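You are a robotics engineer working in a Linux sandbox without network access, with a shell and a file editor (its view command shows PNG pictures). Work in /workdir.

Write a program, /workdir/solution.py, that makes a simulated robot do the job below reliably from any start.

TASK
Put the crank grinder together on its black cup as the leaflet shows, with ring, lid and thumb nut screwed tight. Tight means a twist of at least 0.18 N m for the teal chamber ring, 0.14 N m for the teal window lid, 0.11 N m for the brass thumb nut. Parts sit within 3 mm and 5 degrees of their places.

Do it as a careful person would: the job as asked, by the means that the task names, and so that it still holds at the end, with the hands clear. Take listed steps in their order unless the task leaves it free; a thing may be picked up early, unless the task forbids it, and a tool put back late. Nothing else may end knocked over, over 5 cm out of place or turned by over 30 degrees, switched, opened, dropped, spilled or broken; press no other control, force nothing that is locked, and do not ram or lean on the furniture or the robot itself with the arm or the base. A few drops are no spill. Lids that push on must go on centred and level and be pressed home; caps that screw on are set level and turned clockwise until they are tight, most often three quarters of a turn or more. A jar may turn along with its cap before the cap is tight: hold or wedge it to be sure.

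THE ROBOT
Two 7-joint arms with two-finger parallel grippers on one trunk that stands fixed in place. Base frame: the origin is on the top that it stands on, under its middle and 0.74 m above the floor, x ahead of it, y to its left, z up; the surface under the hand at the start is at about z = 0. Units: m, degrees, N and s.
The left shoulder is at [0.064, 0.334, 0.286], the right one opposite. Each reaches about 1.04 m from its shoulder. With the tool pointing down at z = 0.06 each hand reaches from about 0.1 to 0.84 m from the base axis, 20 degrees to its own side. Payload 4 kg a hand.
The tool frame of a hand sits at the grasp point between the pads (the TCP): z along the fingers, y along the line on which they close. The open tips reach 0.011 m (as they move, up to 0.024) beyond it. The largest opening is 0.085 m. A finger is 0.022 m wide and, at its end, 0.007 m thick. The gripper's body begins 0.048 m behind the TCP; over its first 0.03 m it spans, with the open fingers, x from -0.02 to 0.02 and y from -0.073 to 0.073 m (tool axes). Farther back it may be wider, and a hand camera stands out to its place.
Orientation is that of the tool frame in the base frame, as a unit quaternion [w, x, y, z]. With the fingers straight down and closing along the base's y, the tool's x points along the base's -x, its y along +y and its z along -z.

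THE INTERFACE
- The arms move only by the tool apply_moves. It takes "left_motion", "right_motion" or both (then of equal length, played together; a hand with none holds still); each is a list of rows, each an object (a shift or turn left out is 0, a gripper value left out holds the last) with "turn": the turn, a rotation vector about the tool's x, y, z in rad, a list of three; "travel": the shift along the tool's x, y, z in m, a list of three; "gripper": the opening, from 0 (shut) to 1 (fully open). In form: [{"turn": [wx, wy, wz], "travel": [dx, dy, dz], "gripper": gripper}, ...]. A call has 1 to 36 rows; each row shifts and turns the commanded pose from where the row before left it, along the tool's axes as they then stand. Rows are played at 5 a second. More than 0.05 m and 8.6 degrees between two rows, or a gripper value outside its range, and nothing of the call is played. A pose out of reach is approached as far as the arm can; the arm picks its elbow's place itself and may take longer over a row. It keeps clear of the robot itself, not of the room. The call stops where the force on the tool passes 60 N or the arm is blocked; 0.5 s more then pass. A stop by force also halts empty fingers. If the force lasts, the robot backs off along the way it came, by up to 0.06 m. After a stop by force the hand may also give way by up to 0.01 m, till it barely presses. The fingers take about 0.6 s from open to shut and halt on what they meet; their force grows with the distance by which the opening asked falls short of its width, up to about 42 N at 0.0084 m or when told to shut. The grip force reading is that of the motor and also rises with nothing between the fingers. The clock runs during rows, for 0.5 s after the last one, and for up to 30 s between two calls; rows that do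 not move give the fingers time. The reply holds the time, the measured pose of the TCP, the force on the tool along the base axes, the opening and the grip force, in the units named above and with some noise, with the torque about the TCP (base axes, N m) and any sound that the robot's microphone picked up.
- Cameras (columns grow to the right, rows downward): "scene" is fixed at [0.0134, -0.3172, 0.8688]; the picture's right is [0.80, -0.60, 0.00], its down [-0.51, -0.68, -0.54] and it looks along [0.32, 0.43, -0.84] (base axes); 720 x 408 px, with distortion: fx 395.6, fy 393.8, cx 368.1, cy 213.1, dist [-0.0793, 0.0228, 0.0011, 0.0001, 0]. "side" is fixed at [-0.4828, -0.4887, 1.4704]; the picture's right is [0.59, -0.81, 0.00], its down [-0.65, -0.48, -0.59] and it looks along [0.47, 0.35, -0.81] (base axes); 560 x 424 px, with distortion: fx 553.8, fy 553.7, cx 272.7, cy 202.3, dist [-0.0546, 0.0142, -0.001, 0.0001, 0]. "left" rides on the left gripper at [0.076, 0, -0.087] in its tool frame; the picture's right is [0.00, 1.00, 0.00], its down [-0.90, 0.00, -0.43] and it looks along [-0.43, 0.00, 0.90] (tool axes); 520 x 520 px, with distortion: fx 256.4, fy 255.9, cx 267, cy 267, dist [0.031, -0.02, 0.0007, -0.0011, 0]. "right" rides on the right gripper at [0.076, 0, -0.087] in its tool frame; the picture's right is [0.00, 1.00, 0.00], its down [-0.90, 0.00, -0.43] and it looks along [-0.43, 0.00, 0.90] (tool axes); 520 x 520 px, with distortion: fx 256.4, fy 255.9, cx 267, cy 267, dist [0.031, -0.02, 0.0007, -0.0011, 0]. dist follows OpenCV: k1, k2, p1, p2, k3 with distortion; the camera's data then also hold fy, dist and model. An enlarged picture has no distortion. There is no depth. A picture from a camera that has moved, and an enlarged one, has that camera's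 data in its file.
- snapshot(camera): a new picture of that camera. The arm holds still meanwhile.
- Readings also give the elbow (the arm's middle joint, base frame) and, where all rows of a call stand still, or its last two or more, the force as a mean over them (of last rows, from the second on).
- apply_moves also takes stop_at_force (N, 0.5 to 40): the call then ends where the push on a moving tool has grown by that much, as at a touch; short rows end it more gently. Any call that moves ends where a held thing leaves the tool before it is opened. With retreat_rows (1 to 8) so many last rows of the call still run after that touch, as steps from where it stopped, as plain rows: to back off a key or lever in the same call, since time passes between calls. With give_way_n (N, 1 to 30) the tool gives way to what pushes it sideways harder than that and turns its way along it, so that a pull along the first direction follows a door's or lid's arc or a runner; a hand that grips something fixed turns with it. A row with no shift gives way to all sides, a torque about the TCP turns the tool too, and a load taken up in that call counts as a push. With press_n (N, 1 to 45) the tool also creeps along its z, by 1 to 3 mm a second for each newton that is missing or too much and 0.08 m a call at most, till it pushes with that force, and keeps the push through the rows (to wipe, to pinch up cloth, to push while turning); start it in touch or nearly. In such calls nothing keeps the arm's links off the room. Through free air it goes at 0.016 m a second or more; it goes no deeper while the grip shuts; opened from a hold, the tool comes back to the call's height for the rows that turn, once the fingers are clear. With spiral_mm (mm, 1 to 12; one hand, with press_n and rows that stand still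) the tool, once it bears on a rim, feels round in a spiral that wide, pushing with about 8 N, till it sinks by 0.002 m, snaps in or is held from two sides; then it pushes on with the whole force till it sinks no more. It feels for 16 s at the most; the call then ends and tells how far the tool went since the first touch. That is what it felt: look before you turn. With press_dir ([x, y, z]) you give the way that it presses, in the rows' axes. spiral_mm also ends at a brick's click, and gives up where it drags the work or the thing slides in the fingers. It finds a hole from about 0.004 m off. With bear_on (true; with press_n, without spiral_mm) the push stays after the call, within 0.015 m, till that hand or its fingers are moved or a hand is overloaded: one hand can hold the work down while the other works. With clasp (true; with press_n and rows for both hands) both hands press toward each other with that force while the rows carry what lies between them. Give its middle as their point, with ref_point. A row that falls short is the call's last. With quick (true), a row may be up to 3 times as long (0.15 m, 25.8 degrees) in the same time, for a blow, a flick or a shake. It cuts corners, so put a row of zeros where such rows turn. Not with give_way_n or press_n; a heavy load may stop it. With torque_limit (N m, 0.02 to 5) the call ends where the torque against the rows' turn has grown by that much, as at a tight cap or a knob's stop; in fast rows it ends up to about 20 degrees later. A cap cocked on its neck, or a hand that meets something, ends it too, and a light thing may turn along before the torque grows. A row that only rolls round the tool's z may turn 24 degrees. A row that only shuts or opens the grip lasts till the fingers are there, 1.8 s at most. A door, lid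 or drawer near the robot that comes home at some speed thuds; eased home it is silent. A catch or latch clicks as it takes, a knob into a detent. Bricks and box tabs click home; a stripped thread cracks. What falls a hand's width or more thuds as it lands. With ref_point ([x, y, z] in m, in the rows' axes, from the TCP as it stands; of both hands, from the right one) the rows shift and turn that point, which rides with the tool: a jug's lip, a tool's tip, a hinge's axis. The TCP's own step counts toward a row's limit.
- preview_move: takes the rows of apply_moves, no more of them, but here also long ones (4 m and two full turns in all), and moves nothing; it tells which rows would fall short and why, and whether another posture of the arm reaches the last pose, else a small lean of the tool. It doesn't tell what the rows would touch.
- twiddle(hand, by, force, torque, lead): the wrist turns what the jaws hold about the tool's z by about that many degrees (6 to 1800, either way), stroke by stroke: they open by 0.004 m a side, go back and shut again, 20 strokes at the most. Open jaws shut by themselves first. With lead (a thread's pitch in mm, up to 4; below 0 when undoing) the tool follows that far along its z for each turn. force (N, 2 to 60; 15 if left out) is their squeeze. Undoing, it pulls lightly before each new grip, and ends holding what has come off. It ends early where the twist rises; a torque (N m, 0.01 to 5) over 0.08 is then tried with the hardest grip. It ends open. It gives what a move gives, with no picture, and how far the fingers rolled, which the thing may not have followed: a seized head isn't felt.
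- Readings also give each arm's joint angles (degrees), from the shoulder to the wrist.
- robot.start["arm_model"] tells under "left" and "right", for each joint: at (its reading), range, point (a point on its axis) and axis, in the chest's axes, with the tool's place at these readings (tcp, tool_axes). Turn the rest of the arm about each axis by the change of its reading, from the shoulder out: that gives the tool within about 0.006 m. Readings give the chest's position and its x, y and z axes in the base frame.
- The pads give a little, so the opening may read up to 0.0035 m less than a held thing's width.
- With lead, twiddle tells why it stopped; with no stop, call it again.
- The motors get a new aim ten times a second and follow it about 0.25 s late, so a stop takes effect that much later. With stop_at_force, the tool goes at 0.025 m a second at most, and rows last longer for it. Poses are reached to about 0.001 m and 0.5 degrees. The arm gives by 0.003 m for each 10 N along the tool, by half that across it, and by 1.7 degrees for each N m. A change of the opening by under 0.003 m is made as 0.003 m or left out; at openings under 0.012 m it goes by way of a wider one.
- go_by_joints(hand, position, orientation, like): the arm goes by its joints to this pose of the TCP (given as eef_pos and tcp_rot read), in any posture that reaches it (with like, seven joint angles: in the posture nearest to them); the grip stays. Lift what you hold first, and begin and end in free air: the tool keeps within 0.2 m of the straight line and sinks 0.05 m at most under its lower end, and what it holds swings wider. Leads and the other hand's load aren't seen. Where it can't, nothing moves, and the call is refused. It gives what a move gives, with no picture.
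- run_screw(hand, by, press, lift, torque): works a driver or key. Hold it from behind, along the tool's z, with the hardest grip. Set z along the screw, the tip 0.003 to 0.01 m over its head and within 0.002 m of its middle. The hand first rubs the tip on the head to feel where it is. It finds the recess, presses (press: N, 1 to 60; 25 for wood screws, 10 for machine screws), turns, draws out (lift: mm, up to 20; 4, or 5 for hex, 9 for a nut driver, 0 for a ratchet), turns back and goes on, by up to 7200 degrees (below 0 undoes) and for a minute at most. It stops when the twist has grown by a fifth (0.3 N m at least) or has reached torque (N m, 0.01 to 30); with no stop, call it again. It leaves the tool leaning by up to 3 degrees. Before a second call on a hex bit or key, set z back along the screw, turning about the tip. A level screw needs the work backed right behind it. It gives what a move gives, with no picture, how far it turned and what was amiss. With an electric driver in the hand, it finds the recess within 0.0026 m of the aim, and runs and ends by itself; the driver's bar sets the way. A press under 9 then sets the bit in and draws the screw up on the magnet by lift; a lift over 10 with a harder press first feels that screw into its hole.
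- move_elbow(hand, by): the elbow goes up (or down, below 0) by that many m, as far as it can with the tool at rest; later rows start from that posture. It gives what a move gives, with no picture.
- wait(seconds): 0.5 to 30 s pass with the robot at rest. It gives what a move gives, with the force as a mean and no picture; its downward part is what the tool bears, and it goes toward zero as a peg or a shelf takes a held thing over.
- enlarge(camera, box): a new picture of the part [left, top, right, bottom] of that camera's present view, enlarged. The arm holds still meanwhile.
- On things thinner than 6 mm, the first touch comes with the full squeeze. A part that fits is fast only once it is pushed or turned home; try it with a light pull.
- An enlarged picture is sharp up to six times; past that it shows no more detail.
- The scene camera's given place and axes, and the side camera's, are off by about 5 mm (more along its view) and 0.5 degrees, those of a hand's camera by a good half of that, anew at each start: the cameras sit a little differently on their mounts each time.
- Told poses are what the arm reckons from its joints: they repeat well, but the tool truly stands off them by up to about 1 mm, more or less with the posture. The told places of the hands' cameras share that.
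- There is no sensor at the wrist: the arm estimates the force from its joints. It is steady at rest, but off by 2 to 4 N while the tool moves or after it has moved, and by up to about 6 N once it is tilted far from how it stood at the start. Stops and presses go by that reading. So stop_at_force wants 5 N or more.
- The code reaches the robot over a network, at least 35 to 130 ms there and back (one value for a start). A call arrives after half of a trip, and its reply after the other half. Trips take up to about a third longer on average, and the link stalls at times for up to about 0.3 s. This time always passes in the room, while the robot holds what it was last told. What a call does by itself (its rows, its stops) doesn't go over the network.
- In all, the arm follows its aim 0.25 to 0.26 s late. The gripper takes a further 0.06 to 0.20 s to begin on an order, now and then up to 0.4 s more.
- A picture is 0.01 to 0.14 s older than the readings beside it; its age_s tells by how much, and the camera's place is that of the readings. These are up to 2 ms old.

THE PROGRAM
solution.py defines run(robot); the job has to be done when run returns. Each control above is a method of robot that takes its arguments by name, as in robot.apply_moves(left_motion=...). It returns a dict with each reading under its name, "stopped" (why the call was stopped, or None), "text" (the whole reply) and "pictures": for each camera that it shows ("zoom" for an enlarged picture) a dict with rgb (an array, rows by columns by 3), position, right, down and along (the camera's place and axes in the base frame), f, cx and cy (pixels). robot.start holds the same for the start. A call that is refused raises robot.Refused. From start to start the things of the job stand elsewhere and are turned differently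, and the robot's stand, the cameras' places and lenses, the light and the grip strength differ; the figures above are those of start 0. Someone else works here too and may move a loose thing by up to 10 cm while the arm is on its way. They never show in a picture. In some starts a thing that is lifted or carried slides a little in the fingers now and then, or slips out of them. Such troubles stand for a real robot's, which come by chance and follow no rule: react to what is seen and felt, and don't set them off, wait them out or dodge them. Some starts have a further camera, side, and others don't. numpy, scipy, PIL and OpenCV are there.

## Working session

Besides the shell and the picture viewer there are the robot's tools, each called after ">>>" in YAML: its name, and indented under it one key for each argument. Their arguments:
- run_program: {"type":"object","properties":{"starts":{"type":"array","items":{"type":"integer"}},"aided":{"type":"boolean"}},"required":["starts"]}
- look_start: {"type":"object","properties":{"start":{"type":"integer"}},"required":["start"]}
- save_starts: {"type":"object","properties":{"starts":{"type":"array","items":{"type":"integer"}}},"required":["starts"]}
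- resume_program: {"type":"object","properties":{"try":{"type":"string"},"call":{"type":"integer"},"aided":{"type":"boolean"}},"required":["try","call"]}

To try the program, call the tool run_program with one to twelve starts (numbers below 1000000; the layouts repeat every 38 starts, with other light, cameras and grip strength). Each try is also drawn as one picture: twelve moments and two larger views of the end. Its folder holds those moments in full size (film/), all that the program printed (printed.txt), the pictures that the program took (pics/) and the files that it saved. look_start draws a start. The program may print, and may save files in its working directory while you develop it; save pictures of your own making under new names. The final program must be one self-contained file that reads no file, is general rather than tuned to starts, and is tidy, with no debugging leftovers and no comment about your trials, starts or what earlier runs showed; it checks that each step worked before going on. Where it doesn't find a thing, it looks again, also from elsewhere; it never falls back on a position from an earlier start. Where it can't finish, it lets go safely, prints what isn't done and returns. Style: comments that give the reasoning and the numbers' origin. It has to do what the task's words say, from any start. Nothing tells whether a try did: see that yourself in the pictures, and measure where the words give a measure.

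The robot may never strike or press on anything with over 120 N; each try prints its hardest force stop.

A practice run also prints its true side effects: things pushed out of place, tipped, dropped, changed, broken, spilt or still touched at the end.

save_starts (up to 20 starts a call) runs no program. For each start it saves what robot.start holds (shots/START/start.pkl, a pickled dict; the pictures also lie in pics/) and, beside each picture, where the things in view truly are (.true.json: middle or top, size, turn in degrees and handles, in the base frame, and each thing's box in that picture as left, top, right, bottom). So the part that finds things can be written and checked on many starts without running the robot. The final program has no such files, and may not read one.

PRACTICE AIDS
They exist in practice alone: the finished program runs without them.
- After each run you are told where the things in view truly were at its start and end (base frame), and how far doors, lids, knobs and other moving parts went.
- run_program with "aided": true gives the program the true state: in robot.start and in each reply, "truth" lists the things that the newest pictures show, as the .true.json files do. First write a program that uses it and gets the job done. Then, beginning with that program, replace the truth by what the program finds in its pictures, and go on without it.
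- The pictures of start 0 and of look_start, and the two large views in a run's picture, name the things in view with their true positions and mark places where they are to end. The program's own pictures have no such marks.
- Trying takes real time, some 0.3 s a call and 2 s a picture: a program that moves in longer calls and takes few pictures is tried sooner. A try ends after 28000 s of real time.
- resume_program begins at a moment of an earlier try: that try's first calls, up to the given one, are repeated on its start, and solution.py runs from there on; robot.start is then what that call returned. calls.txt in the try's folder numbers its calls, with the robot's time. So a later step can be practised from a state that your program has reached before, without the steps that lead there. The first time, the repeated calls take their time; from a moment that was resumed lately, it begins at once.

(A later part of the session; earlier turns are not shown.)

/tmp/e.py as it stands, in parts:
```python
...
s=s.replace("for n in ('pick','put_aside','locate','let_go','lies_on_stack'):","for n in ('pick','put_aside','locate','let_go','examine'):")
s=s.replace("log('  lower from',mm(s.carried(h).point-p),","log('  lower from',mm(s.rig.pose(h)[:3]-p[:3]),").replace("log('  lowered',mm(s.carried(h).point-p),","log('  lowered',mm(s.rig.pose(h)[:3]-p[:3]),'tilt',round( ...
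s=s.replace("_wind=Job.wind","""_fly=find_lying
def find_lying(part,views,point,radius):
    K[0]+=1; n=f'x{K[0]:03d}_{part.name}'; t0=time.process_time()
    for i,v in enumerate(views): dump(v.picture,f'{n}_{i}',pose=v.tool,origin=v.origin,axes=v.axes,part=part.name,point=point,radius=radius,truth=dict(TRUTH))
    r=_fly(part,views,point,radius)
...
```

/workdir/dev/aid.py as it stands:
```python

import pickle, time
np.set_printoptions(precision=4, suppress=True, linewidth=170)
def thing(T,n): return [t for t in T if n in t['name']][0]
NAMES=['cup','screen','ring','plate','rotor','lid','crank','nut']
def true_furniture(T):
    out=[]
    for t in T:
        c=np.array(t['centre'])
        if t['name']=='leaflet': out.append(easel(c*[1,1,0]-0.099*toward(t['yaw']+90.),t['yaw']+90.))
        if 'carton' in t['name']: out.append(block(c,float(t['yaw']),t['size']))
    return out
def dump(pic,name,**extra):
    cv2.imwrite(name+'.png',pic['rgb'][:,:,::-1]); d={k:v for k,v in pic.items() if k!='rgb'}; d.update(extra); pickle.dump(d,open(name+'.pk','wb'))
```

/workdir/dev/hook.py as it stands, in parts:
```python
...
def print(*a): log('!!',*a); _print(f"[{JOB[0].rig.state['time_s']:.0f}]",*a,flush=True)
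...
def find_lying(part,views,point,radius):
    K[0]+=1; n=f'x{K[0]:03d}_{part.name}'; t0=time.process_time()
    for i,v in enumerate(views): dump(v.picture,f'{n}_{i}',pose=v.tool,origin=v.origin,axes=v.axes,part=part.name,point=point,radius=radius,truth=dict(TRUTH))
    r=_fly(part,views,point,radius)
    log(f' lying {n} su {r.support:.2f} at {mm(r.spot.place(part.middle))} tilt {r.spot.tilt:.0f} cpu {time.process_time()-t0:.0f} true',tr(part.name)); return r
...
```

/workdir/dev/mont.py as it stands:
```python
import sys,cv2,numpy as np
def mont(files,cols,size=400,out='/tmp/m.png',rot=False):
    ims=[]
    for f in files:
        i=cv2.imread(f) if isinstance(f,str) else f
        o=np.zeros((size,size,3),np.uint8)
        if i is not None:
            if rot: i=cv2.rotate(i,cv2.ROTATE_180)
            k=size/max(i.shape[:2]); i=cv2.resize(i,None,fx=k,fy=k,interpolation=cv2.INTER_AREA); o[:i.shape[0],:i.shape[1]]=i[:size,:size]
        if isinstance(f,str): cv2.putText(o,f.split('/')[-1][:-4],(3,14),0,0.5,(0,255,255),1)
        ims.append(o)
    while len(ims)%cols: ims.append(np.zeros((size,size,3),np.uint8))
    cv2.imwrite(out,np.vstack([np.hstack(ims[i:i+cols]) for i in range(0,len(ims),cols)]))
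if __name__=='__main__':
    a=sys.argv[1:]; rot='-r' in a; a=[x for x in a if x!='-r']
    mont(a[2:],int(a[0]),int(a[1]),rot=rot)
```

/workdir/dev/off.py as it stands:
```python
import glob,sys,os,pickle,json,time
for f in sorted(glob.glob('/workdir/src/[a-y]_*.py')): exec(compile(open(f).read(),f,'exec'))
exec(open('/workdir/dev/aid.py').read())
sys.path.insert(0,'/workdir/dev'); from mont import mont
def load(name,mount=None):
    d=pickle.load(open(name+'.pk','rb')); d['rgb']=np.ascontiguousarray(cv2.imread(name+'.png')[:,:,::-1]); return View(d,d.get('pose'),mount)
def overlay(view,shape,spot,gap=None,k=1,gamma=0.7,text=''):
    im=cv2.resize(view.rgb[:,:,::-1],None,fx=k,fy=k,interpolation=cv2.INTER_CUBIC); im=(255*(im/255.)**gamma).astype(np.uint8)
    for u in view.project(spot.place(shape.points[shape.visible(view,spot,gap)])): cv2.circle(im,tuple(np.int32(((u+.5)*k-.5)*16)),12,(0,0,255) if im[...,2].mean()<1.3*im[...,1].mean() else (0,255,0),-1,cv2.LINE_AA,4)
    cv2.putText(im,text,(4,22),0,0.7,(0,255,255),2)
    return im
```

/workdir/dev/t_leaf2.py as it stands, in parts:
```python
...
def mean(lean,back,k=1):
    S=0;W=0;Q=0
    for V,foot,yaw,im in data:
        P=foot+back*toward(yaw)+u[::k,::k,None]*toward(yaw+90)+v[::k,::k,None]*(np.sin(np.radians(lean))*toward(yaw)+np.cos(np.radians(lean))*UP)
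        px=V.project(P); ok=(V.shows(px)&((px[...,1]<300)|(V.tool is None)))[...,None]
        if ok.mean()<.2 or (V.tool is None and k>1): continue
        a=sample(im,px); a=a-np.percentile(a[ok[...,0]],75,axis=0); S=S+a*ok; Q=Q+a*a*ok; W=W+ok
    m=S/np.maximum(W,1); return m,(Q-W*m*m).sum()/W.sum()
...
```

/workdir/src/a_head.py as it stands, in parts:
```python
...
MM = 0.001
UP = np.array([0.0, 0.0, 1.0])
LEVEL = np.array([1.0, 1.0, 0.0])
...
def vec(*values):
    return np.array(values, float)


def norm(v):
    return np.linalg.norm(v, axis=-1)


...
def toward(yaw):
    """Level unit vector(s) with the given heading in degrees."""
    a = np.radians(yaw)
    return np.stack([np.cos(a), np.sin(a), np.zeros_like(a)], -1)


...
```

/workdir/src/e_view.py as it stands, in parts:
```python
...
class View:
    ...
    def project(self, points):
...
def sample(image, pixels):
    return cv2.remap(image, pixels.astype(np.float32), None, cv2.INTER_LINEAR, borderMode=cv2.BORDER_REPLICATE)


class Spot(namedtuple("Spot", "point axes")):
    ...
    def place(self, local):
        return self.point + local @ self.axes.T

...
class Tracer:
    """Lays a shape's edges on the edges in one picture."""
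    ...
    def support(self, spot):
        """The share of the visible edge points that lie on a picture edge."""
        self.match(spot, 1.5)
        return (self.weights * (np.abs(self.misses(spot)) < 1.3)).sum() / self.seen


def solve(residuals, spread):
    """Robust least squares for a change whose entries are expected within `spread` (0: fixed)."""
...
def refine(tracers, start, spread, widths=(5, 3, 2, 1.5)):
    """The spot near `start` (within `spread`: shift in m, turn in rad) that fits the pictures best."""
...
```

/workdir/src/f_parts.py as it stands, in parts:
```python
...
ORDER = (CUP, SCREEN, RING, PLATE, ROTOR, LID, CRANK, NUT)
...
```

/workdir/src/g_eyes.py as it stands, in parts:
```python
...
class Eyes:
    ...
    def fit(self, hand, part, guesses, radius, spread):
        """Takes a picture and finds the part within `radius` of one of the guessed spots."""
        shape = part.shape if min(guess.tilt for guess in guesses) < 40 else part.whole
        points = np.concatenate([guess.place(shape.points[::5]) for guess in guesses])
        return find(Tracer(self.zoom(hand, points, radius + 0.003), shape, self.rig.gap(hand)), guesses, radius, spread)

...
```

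View /tmp/m.png

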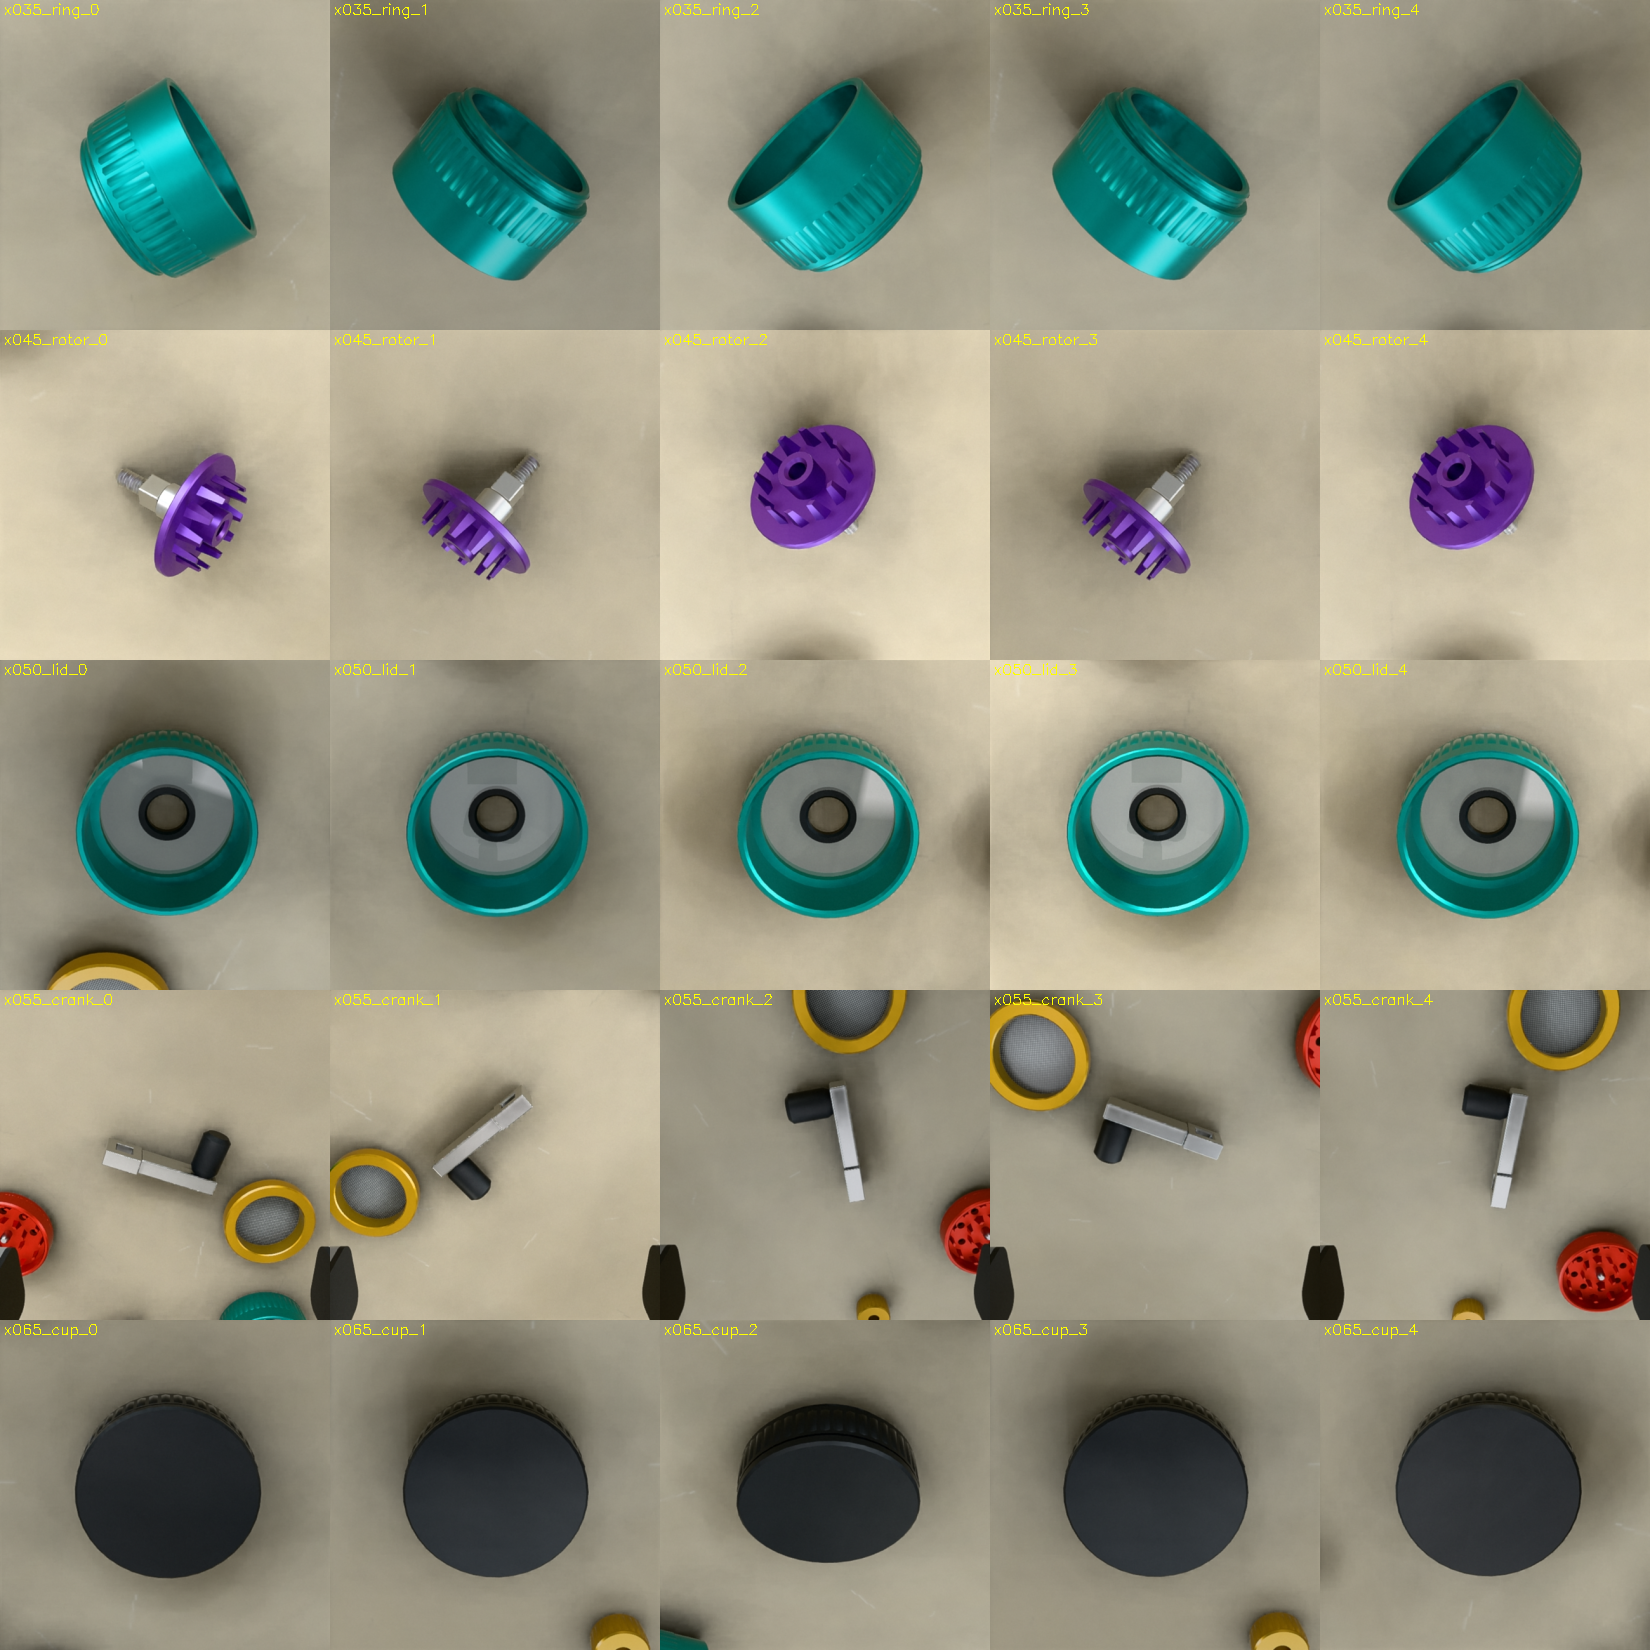

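```bash
cd /workdir; python3 dev/mont.py 5 300 runs/036_start54/x040_crank_?.png runs/036_start54/x055_screen_?.png runs/036_start13/x049_ring_?.png runs/036_start54/x065_plate_?.png; grep -n -A28 "cup su" runs/036_start13/log.txt | cut -c1-190; grep -B14 "4.*plate su" runs/036_start4/log.txt | cut -c1-170 | head -12
```

```text
110:[404]  lying x040_cup su 0.81 at [ 382.5 -111.6   11.2] tilt 180 cpu 10 true cup(0.383, -0.11, 0.011)y46t180z0.0
111:[404] !! cup su 0.81 tilt 180 true 180
112-[404] # pick ['screen']
113-[435]   go right [ -0.094   0.25    0.077 -50.089   9.249   7.59 ] q [ 71  65 -67  83  64  61 165]
114-[435]  fit v041_screen r su 0.98 at [-97.2 251.2   0.2] tilt 0.0 true-err [-0.2  0.2  0.2] t0
115-[441]   gap right 49.3 N 30.0 True
116-[442] # put_aside ['right']
117-[442]  fit v042_screen r su 0.91 at [-97.  251.4  48.4] tilt 0.3 true-err [ 0.   0.4 48.4] t0
118-[452]   go right [  0.222  -0.056   0.072  60.09  -10.565   5.427] q [ 50  33 -14 117  11  44 -11]
119-[452]  fit v043_screen r su 0.94 at [220.4 -59.4  46.8] tilt 0.2 true-err [ 317.4 -310.4   46.8] t0
120-[453]   lower from [ 0.  -0.  11.5] miss [ 0.  -0.  -0.5]
121-[456]    stopped: stopped in row 10 (right hand): the force on the tool changed by as much as was asked; the commanded call 253
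122-[456]   lowered [0.4 0.1 0.1] tilt 0 F [-0.9, 0.8, -0.4]
123-[465]   go right [  0.225  -0.069   0.074 -59.992  36.215  20.774] q [ -6  43 -31 137 -59  24 -21]
124-[470]   gap right 48.4 N 29.2 True
125-[478]   lower from [ 0.4 -0.5  7.6] miss [ 0.4 -0.5 -0.4]
126-[480]   lowered [ 0.3 -0.1 -2. ] tilt 106 F [-1.6, 0.3, -0.4]
127-[488]   go right [ 0.225 -0.067  0.3   -0.344  0.114 -0.115] q [ 70   1  12 107   0  72 -58]
128-[494]   go right [ -0.066   0.222   0.098 140.234  15.691  19.267] q [ 76  42 -27  99  -1  24  48]
129-[500]   go right [ -0.064   0.224   0.098 -39.986  16.219  18.915] q [103  39  16 101 -53  35 -90]
130-[520]   go left [  -0.117    0.213    0.098 -119.783   21.716  -12.363] q [ -11  -36 -129  125  -30   62   24]
131-[520] !! screen the left arm finds no way out
132-[520] # let_go []
133-[535] # pick ['ring']
134-[541]   go left [  0.315  -0.006   0.076 -99.978   0.     -0.   ] q [ 33  37 -28 109  26  40  23]
135-[541]  fit v045_ring l su 0.86 at [314.1  -6.6   0.1] tilt 0.0 true-err [ 0.1 -0.6  0.1] t0
136-[547]   gap left 55.1 N 29.6 True
137-[548] # put_aside ['left']
138-[548]  fit v046_ring l su 0.81 at [314.1  -6.9  49.3] tilt 0.1 true-err [ 0.1 -0.9 49.3] t0
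139-[554]   go left [ 0.32  -0.02   0.081 60.001 -0.015  0.256] q [  64   35   16  107  -14   41 -100]
[344]   go right [ 0.321  0.099  0.075 89.838 -0.081  0.081] q [ 28  55 -56  91  50  62  -8]
[344]  fit v038_plate r su 0.90 at [320.9 100.1  49.1] tilt 0.1 true-err [-0.1  0.1  0.1] t0
[346]   lower from [-0.   0.5 11.6] miss [-0.   0.5 -0.4]
[349]   lowered [0.7 0.4 0.5] tilt 0 F [-0.6, -1.5, 4.5]
[356]   go right [  0.316   0.109   0.075 119.673 -36.404 -20.877] q [ 60  70 -42  59  58 104  19]
[362]   gap right 49.3 N 25.2 True
[368]   lower from [0.7 0.4 7.5] miss [ 0.7  0.4 -0.5]
[370]   lowered [-0.5 -0.3 -1.1] tilt 106 F [0.2, -0.6, 0.0]
[379]   go right [ 0.315  0.108  0.301 -0.229  0.459  0.114] q [ 37  33 -41  70  21  84 -76]
[382]   go right [ 0.293  0.143  0.11  -0.229 -0.115 -0.229] q [ 44  46 -36  85  30  59 -87]
[386]   go right [  0.293   0.144   0.11  120.254  -0.099   0.057] q [ 33  57 -63  84  52  71  18]
[392]   go right [  0.293   0.143   0.11  -80.096   0.148   0.176] q [ 29  72 -86  84  71  88 168]
```

View /tmp/m.png

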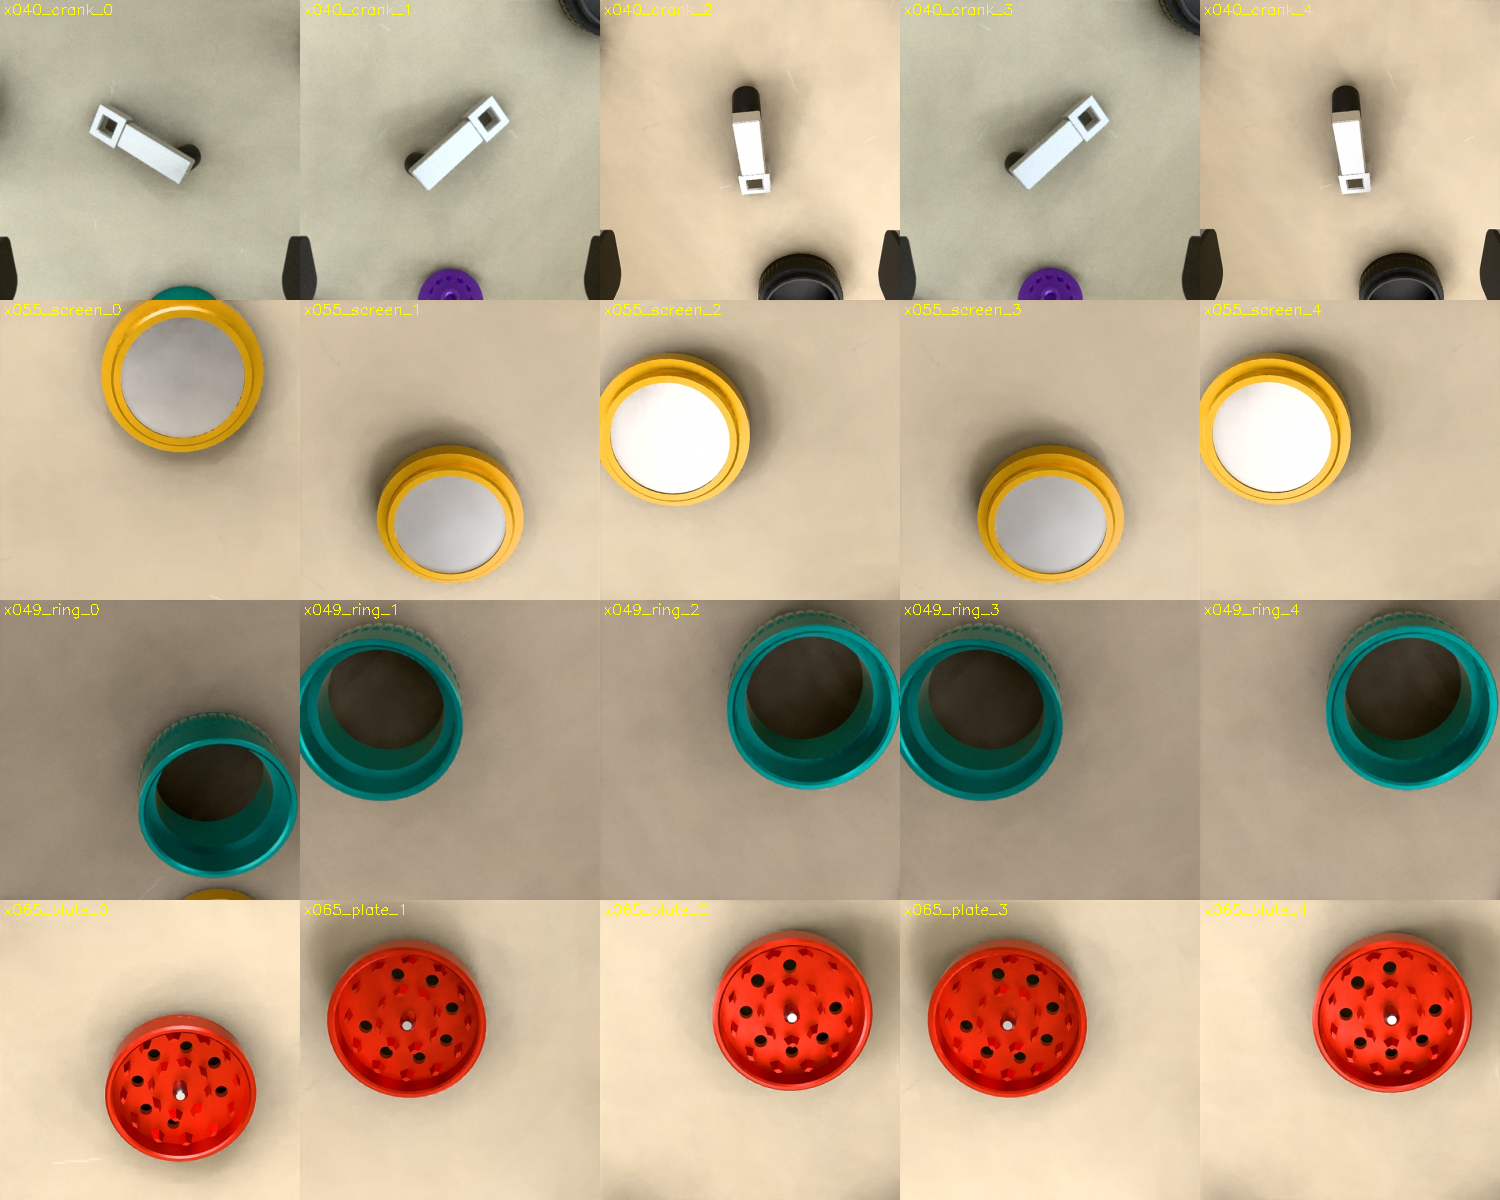

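```bash
cd /workdir; cat > dev/ly.py <<'E'
exec(open('/workdir/dev/off.py').read())
P={p.name:p for p in ORDER}
def xviews(name,ks=range(5)):
    V=[]
    for k in ks:
        f=f'/workdir/runs/{name}_{k}'
        if os.path.exists(f+'.pk'): v=load(f); v.origin,v.axes=v.picture['origin'],v.picture['axes']; V.append(v)
    return V
def mm(v): return np.round(np.array(v)*1000,1)
def show(part,V,spot,text=''):
    out=[]
    for v in V:
        t=Tracer(v,part.whole); s=refine([t],spot,(0.0005,)*3+(0.01,)*3); out.append(overlay(v,part.whole,s,text=f'{text} {t.support(s):.2f}'))
    return out
def scan(part,V,spot,rs,zs):
    M=np.zeros((len(zs),len(rs))); a=np.arange(0,360,4.)
    for v in V:
        t=Tracer(v,part.whole); s=refine([t],spot,(0.0005,)*3+(0.01,)*3)
        pts=(rs[None,:,None,None]*toward(a)+zs[:,None,None,None]*UP)*MM
        px=v.project(s.place(pts)); al=v.project(s.place(pts+0.1*MM*toward(a+90)))-px; n=al[...,::-1]*vec(1,-1)/norm(al)[...,None]
        e=norm(sample(t.image,(px+n).reshape(-1,len(a),2))-sample(t.image,(px-n).reshape(-1,len(a),2))).reshape(M.shape+(-1,))/2
        M+=np.sqrt(np.minimum(e,0.15)).mean(-1)/len(V)
    from scipy.ndimage import maximum_filter
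    i,j=np.nonzero(M==maximum_filter(M,size=(9,7))); o=np.argsort(-M[i,j])[:9]
    return ' '.join(f'({rs[j[k]]:.1f},{zs[i[k]]:.1f}):{M[i[k],j[k]]:.2f}' for k in o)
CASES={'036_start4/x035_ring':(90,None),'036_start4/x045_rotor':(122,None),'036_start4/x050_lid':(180,None),'036_start4/x055_crank':(90,None),'036_start4/x065_cup':(180,None),
'036_start54/x029_rotor':(122,None),'036_start54/x034_lid':(180,None),'036_start54/x040_crank':(154,None),'036_start54/x055_screen':(180,1),'036_start13/x049_ring':(180,1),'036_start13/x040_cup':(180,None),
'036_start4/x030_screen':(0,None),'036_start4/x040_plate':(0,None),'036_start4/x060_nut':(0,None),'036_start13/x030_crank':(0,None),'036_start13/x035_nut':(0,None),'036_start54/x045_nut':(0,None),'036_start54/x050_cup':(0,None),'036_start54/x060_ring':(0,None),'036_start54/x065_plate':(0,1)}
def centre(part,V):
    # colour centroid for cases whose truth was stale
    A=np.zeros((3,3)); b=np.zeros(3)
    for v in V:
        h=cv2.cvtColor(v.rgb,cv2.COLOR_RGB2HSV); y,x=np.nonzero(cv2.morphologyEx((h[...,1]>150).astype(np.uint8),cv2.MORPH_OPEN,np.ones((7,7)))); d=v.axes@np.r_[(vec(np.median(x),np.median(y))-v.middle)/v.focal,1]; d/=norm(d)
        a=np.eye(3)-np.outer(d,d); A+=a; b+=a@v.origin
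    return np.linalg.solve(A,b)*LEVEL
def case(name,ks=(0,1,2)):
    V=xviews(name,ks); part=P[V[0].picture['part']]; point=centre(part,V) if CASES.get(name,(0,0))[1] else V[0].picture['point']
    return part,V,point
E
cat > /tmp/t.py <<'E'
exec(open('/workdir/dev/ly.py').read())
ims=[]
for name in ('036_start54/x055_screen','036_start13/x049_ring','036_start4/x050_lid','036_start4/x065_cup','036_start4/x045_rotor','036_start4/x035_ring'):
    part,V,point=case(name); fit=find_lying(part,V,point,0.012)
    print(name,round(fit.support,2),round(fit.spot.tilt),mm(fit.spot.point)); print('  ',scan(part,V,fit.spot,np.arange(1.5,29.5,.1),np.arange(-2,part.height/MM+2,.25)))
    ims+=show(part,V[::2],fit.spot,name[-10:])
cv2.imwrite('/tmp/m.png',np.vstack([np.hstack([cv2.resize(i,(430,430),interpolation=cv2.INTER_AREA) for i in ims[k:k+4]]) for k in range(0,12,4)]))
E
python3 /tmp/t.py
```

```text
036_start54/x055_screen 0.78 179 [ 384.6 -168.2   11.4]
   (18.4,0.5):0.39 (20.6,-0.8):0.35 (24.6,3.8):0.34 (21.5,0.2):0.32 (19.5,3.2):0.29 (20.9,5.8):0.28 (24.6,11.2):0.26 (25.5,7.8):0.25 (22.2,-2.0):0.22
036_start13/x049_ring 0.83 180 [297.8 -30.   32.9]Traceback (most recent call last):
  File "/tmp/t.py", line 5, in <module>
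    print(name,round(fit.support,2),round(fit.spot.tilt),mm(fit.spot.point)); print('  ',scan(part,V,fit.spot,np.arange(1.5,29.5,.1),np.arange(-2,part.height/MM+2,.25)))
                                                                                         ~~~~^^^^^^^^^^^^^^^^^^^^^^^^^^^^^^^^^^^^^^^^^^^^^^^^^^^^^^^^^^^^^^^^^^^^^^^^^^^
  File "<string>", line 21, in scan
  File "/workdir/src/e_view.py", line 44, in sample
    return cv2.remap(image, pixels.astype(np.float32), None, cv2.INTER_LINEAR, borderMode=cv2.BORDER_REPLICATE)
           ~~~~~~~~~^^^^^^^^^^^^^^^^^^^^^^^^^^^^^^^^^^^^^^^^^^^^^^^^^^^^^^^^^^^^^^^^^^^^^^^^^^^^^^^^^^^^^^^^^^^
cv2.error: OpenCV(4.12.0) /io/opencv/modules/imgproc/src/imgwarp.cpp:1713: error: (-215:Assertion failed) dst.cols < SHRT_MAX && dst.rows < SHRT_MAX && src.cols < SHRT_MAX && src.rows < SHRT_MAX in function 'remap'
```

View /tmp/m.png

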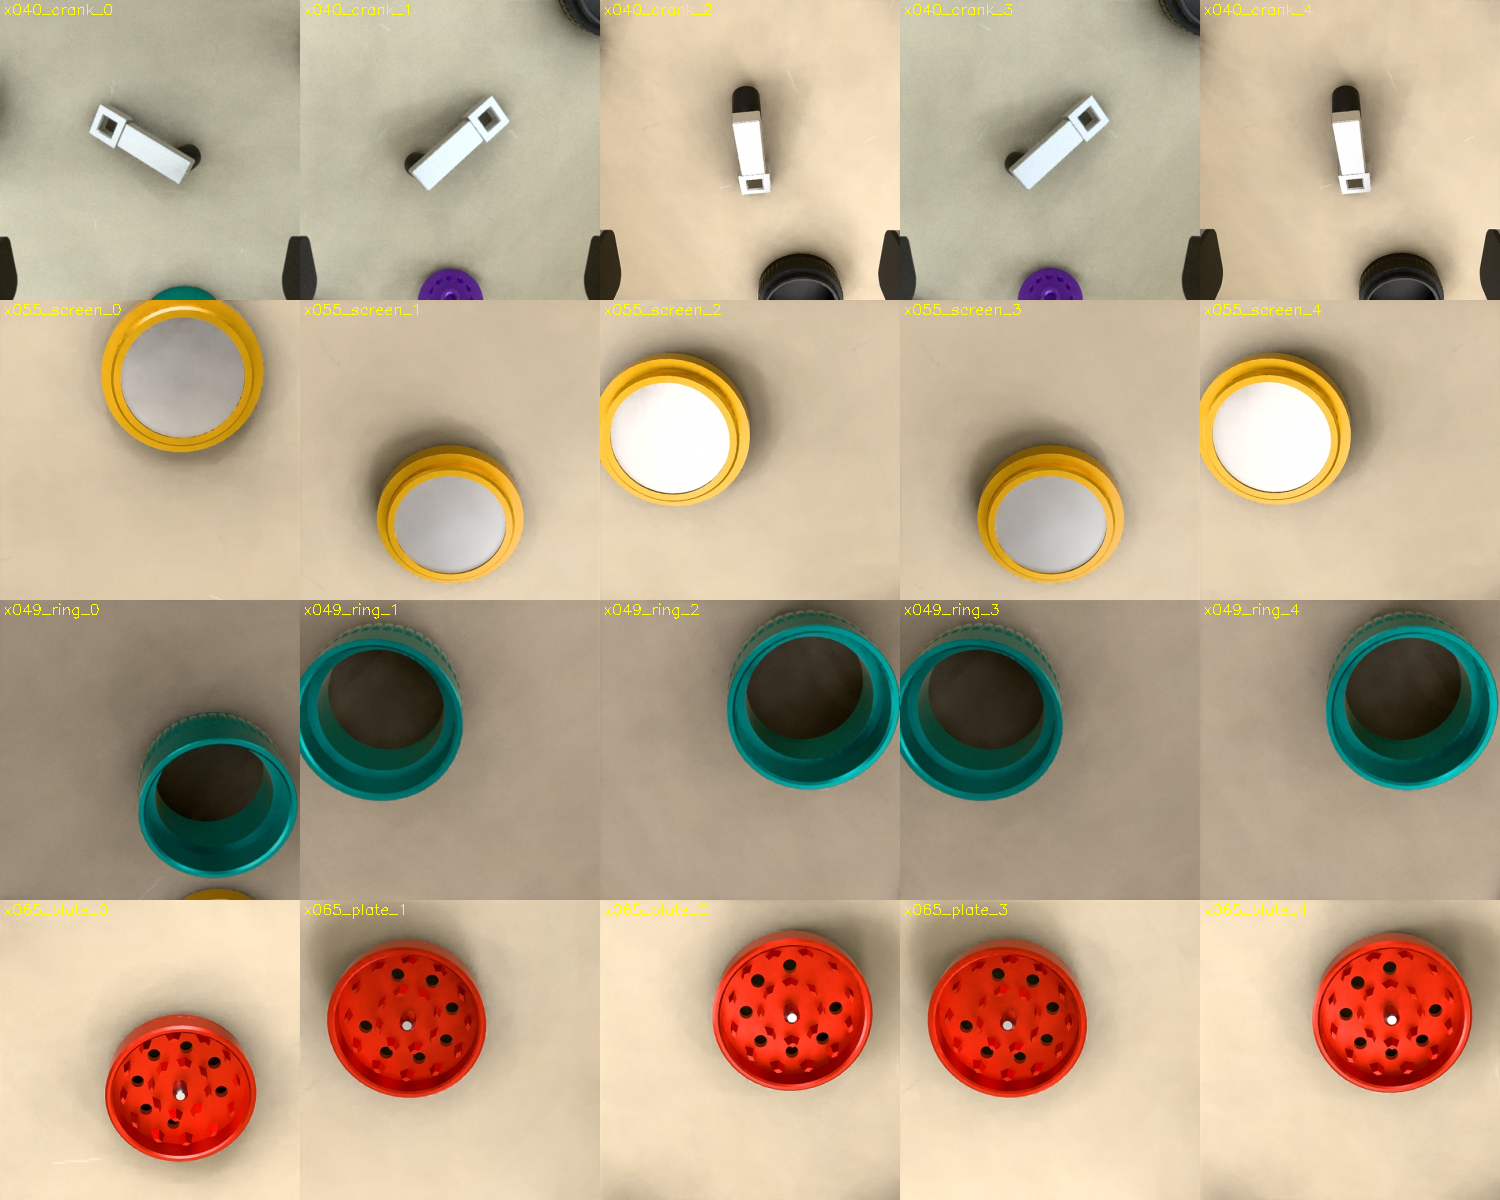

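```bash
cd /workdir; sed -i 's/reshape(-1,len(a),2)/reshape(len(zs),-1,2)/g' dev/ly.py; python3 /tmp/t.py
```

```text
036_start54/x055_screen 0.78 179 [ 384.6 -168.2   11.4]
   (18.4,0.5):0.39 (20.6,-0.8):0.35 (24.6,3.8):0.34 (21.5,0.2):0.32 (19.5,3.2):0.29 (20.9,5.8):0.28 (24.6,11.2):0.26 (25.5,7.8):0.25 (22.2,-2.0):0.22
036_start13/x049_ring 0.83 180 [297.8 -30.   32.9]
   (27.9,0.0):0.37 (21.8,12.0):0.36 (22.3,13.0):0.36 (25.4,0.5):0.34 (21.8,31.2):0.33 (25.9,1.5):0.33 (26.3,-0.5):0.32 (26.6,-2.0):0.32 (27.1,3.8):0.31
036_start4/x050_lid 0.69 180 [219.   -5.8  23.1]
   (27.8,1.0):0.39 (27.7,0.8):0.39 (6.6,22.8):0.38 (9.6,20.8):0.38 (6.9,20.8):0.37 (22.8,20.5):0.36 (25.5,0.2):0.36 (25.9,1.2):0.35 (22.4,22.5):0.35
036_start4/x065_cup 0.84 180 [395.2 -45.   21. ]
   (27.9,1.0):0.38 (28.1,16.0):0.20 (27.6,18.5):0.19 (27.0,17.2):0.18 (26.2,18.8):0.18 (25.6,19.8):0.17 (25.8,22.2):0.17 (23.5,22.2):0.16 (23.0,22.8):0.15
036_start4/x045_rotor 0.55 124 [206.1  71.8  23.8]
   (2.7,0.8):0.36 (6.0,0.0):0.34 (3.8,0.0):0.33 (1.5,-1.0):0.31 (21.8,9.8):0.29 (3.8,2.8):0.28 (1.5,16.8):0.27 (4.9,-1.8):0.27 (4.8,1.8):0.26
036_start4/x035_ring 0.63 90 [ 279.2 -118.8   28.1]
   (27.7,0.2):0.34 (26.3,-0.2):0.32 (24.0,33.0):0.31 (25.1,0.8):0.30 (22.5,33.2):0.29 (2.4,4.2):0.27 (28.1,27.5):0.26 (27.5,27.8):0.26 (26.0,29.2):0.24
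```

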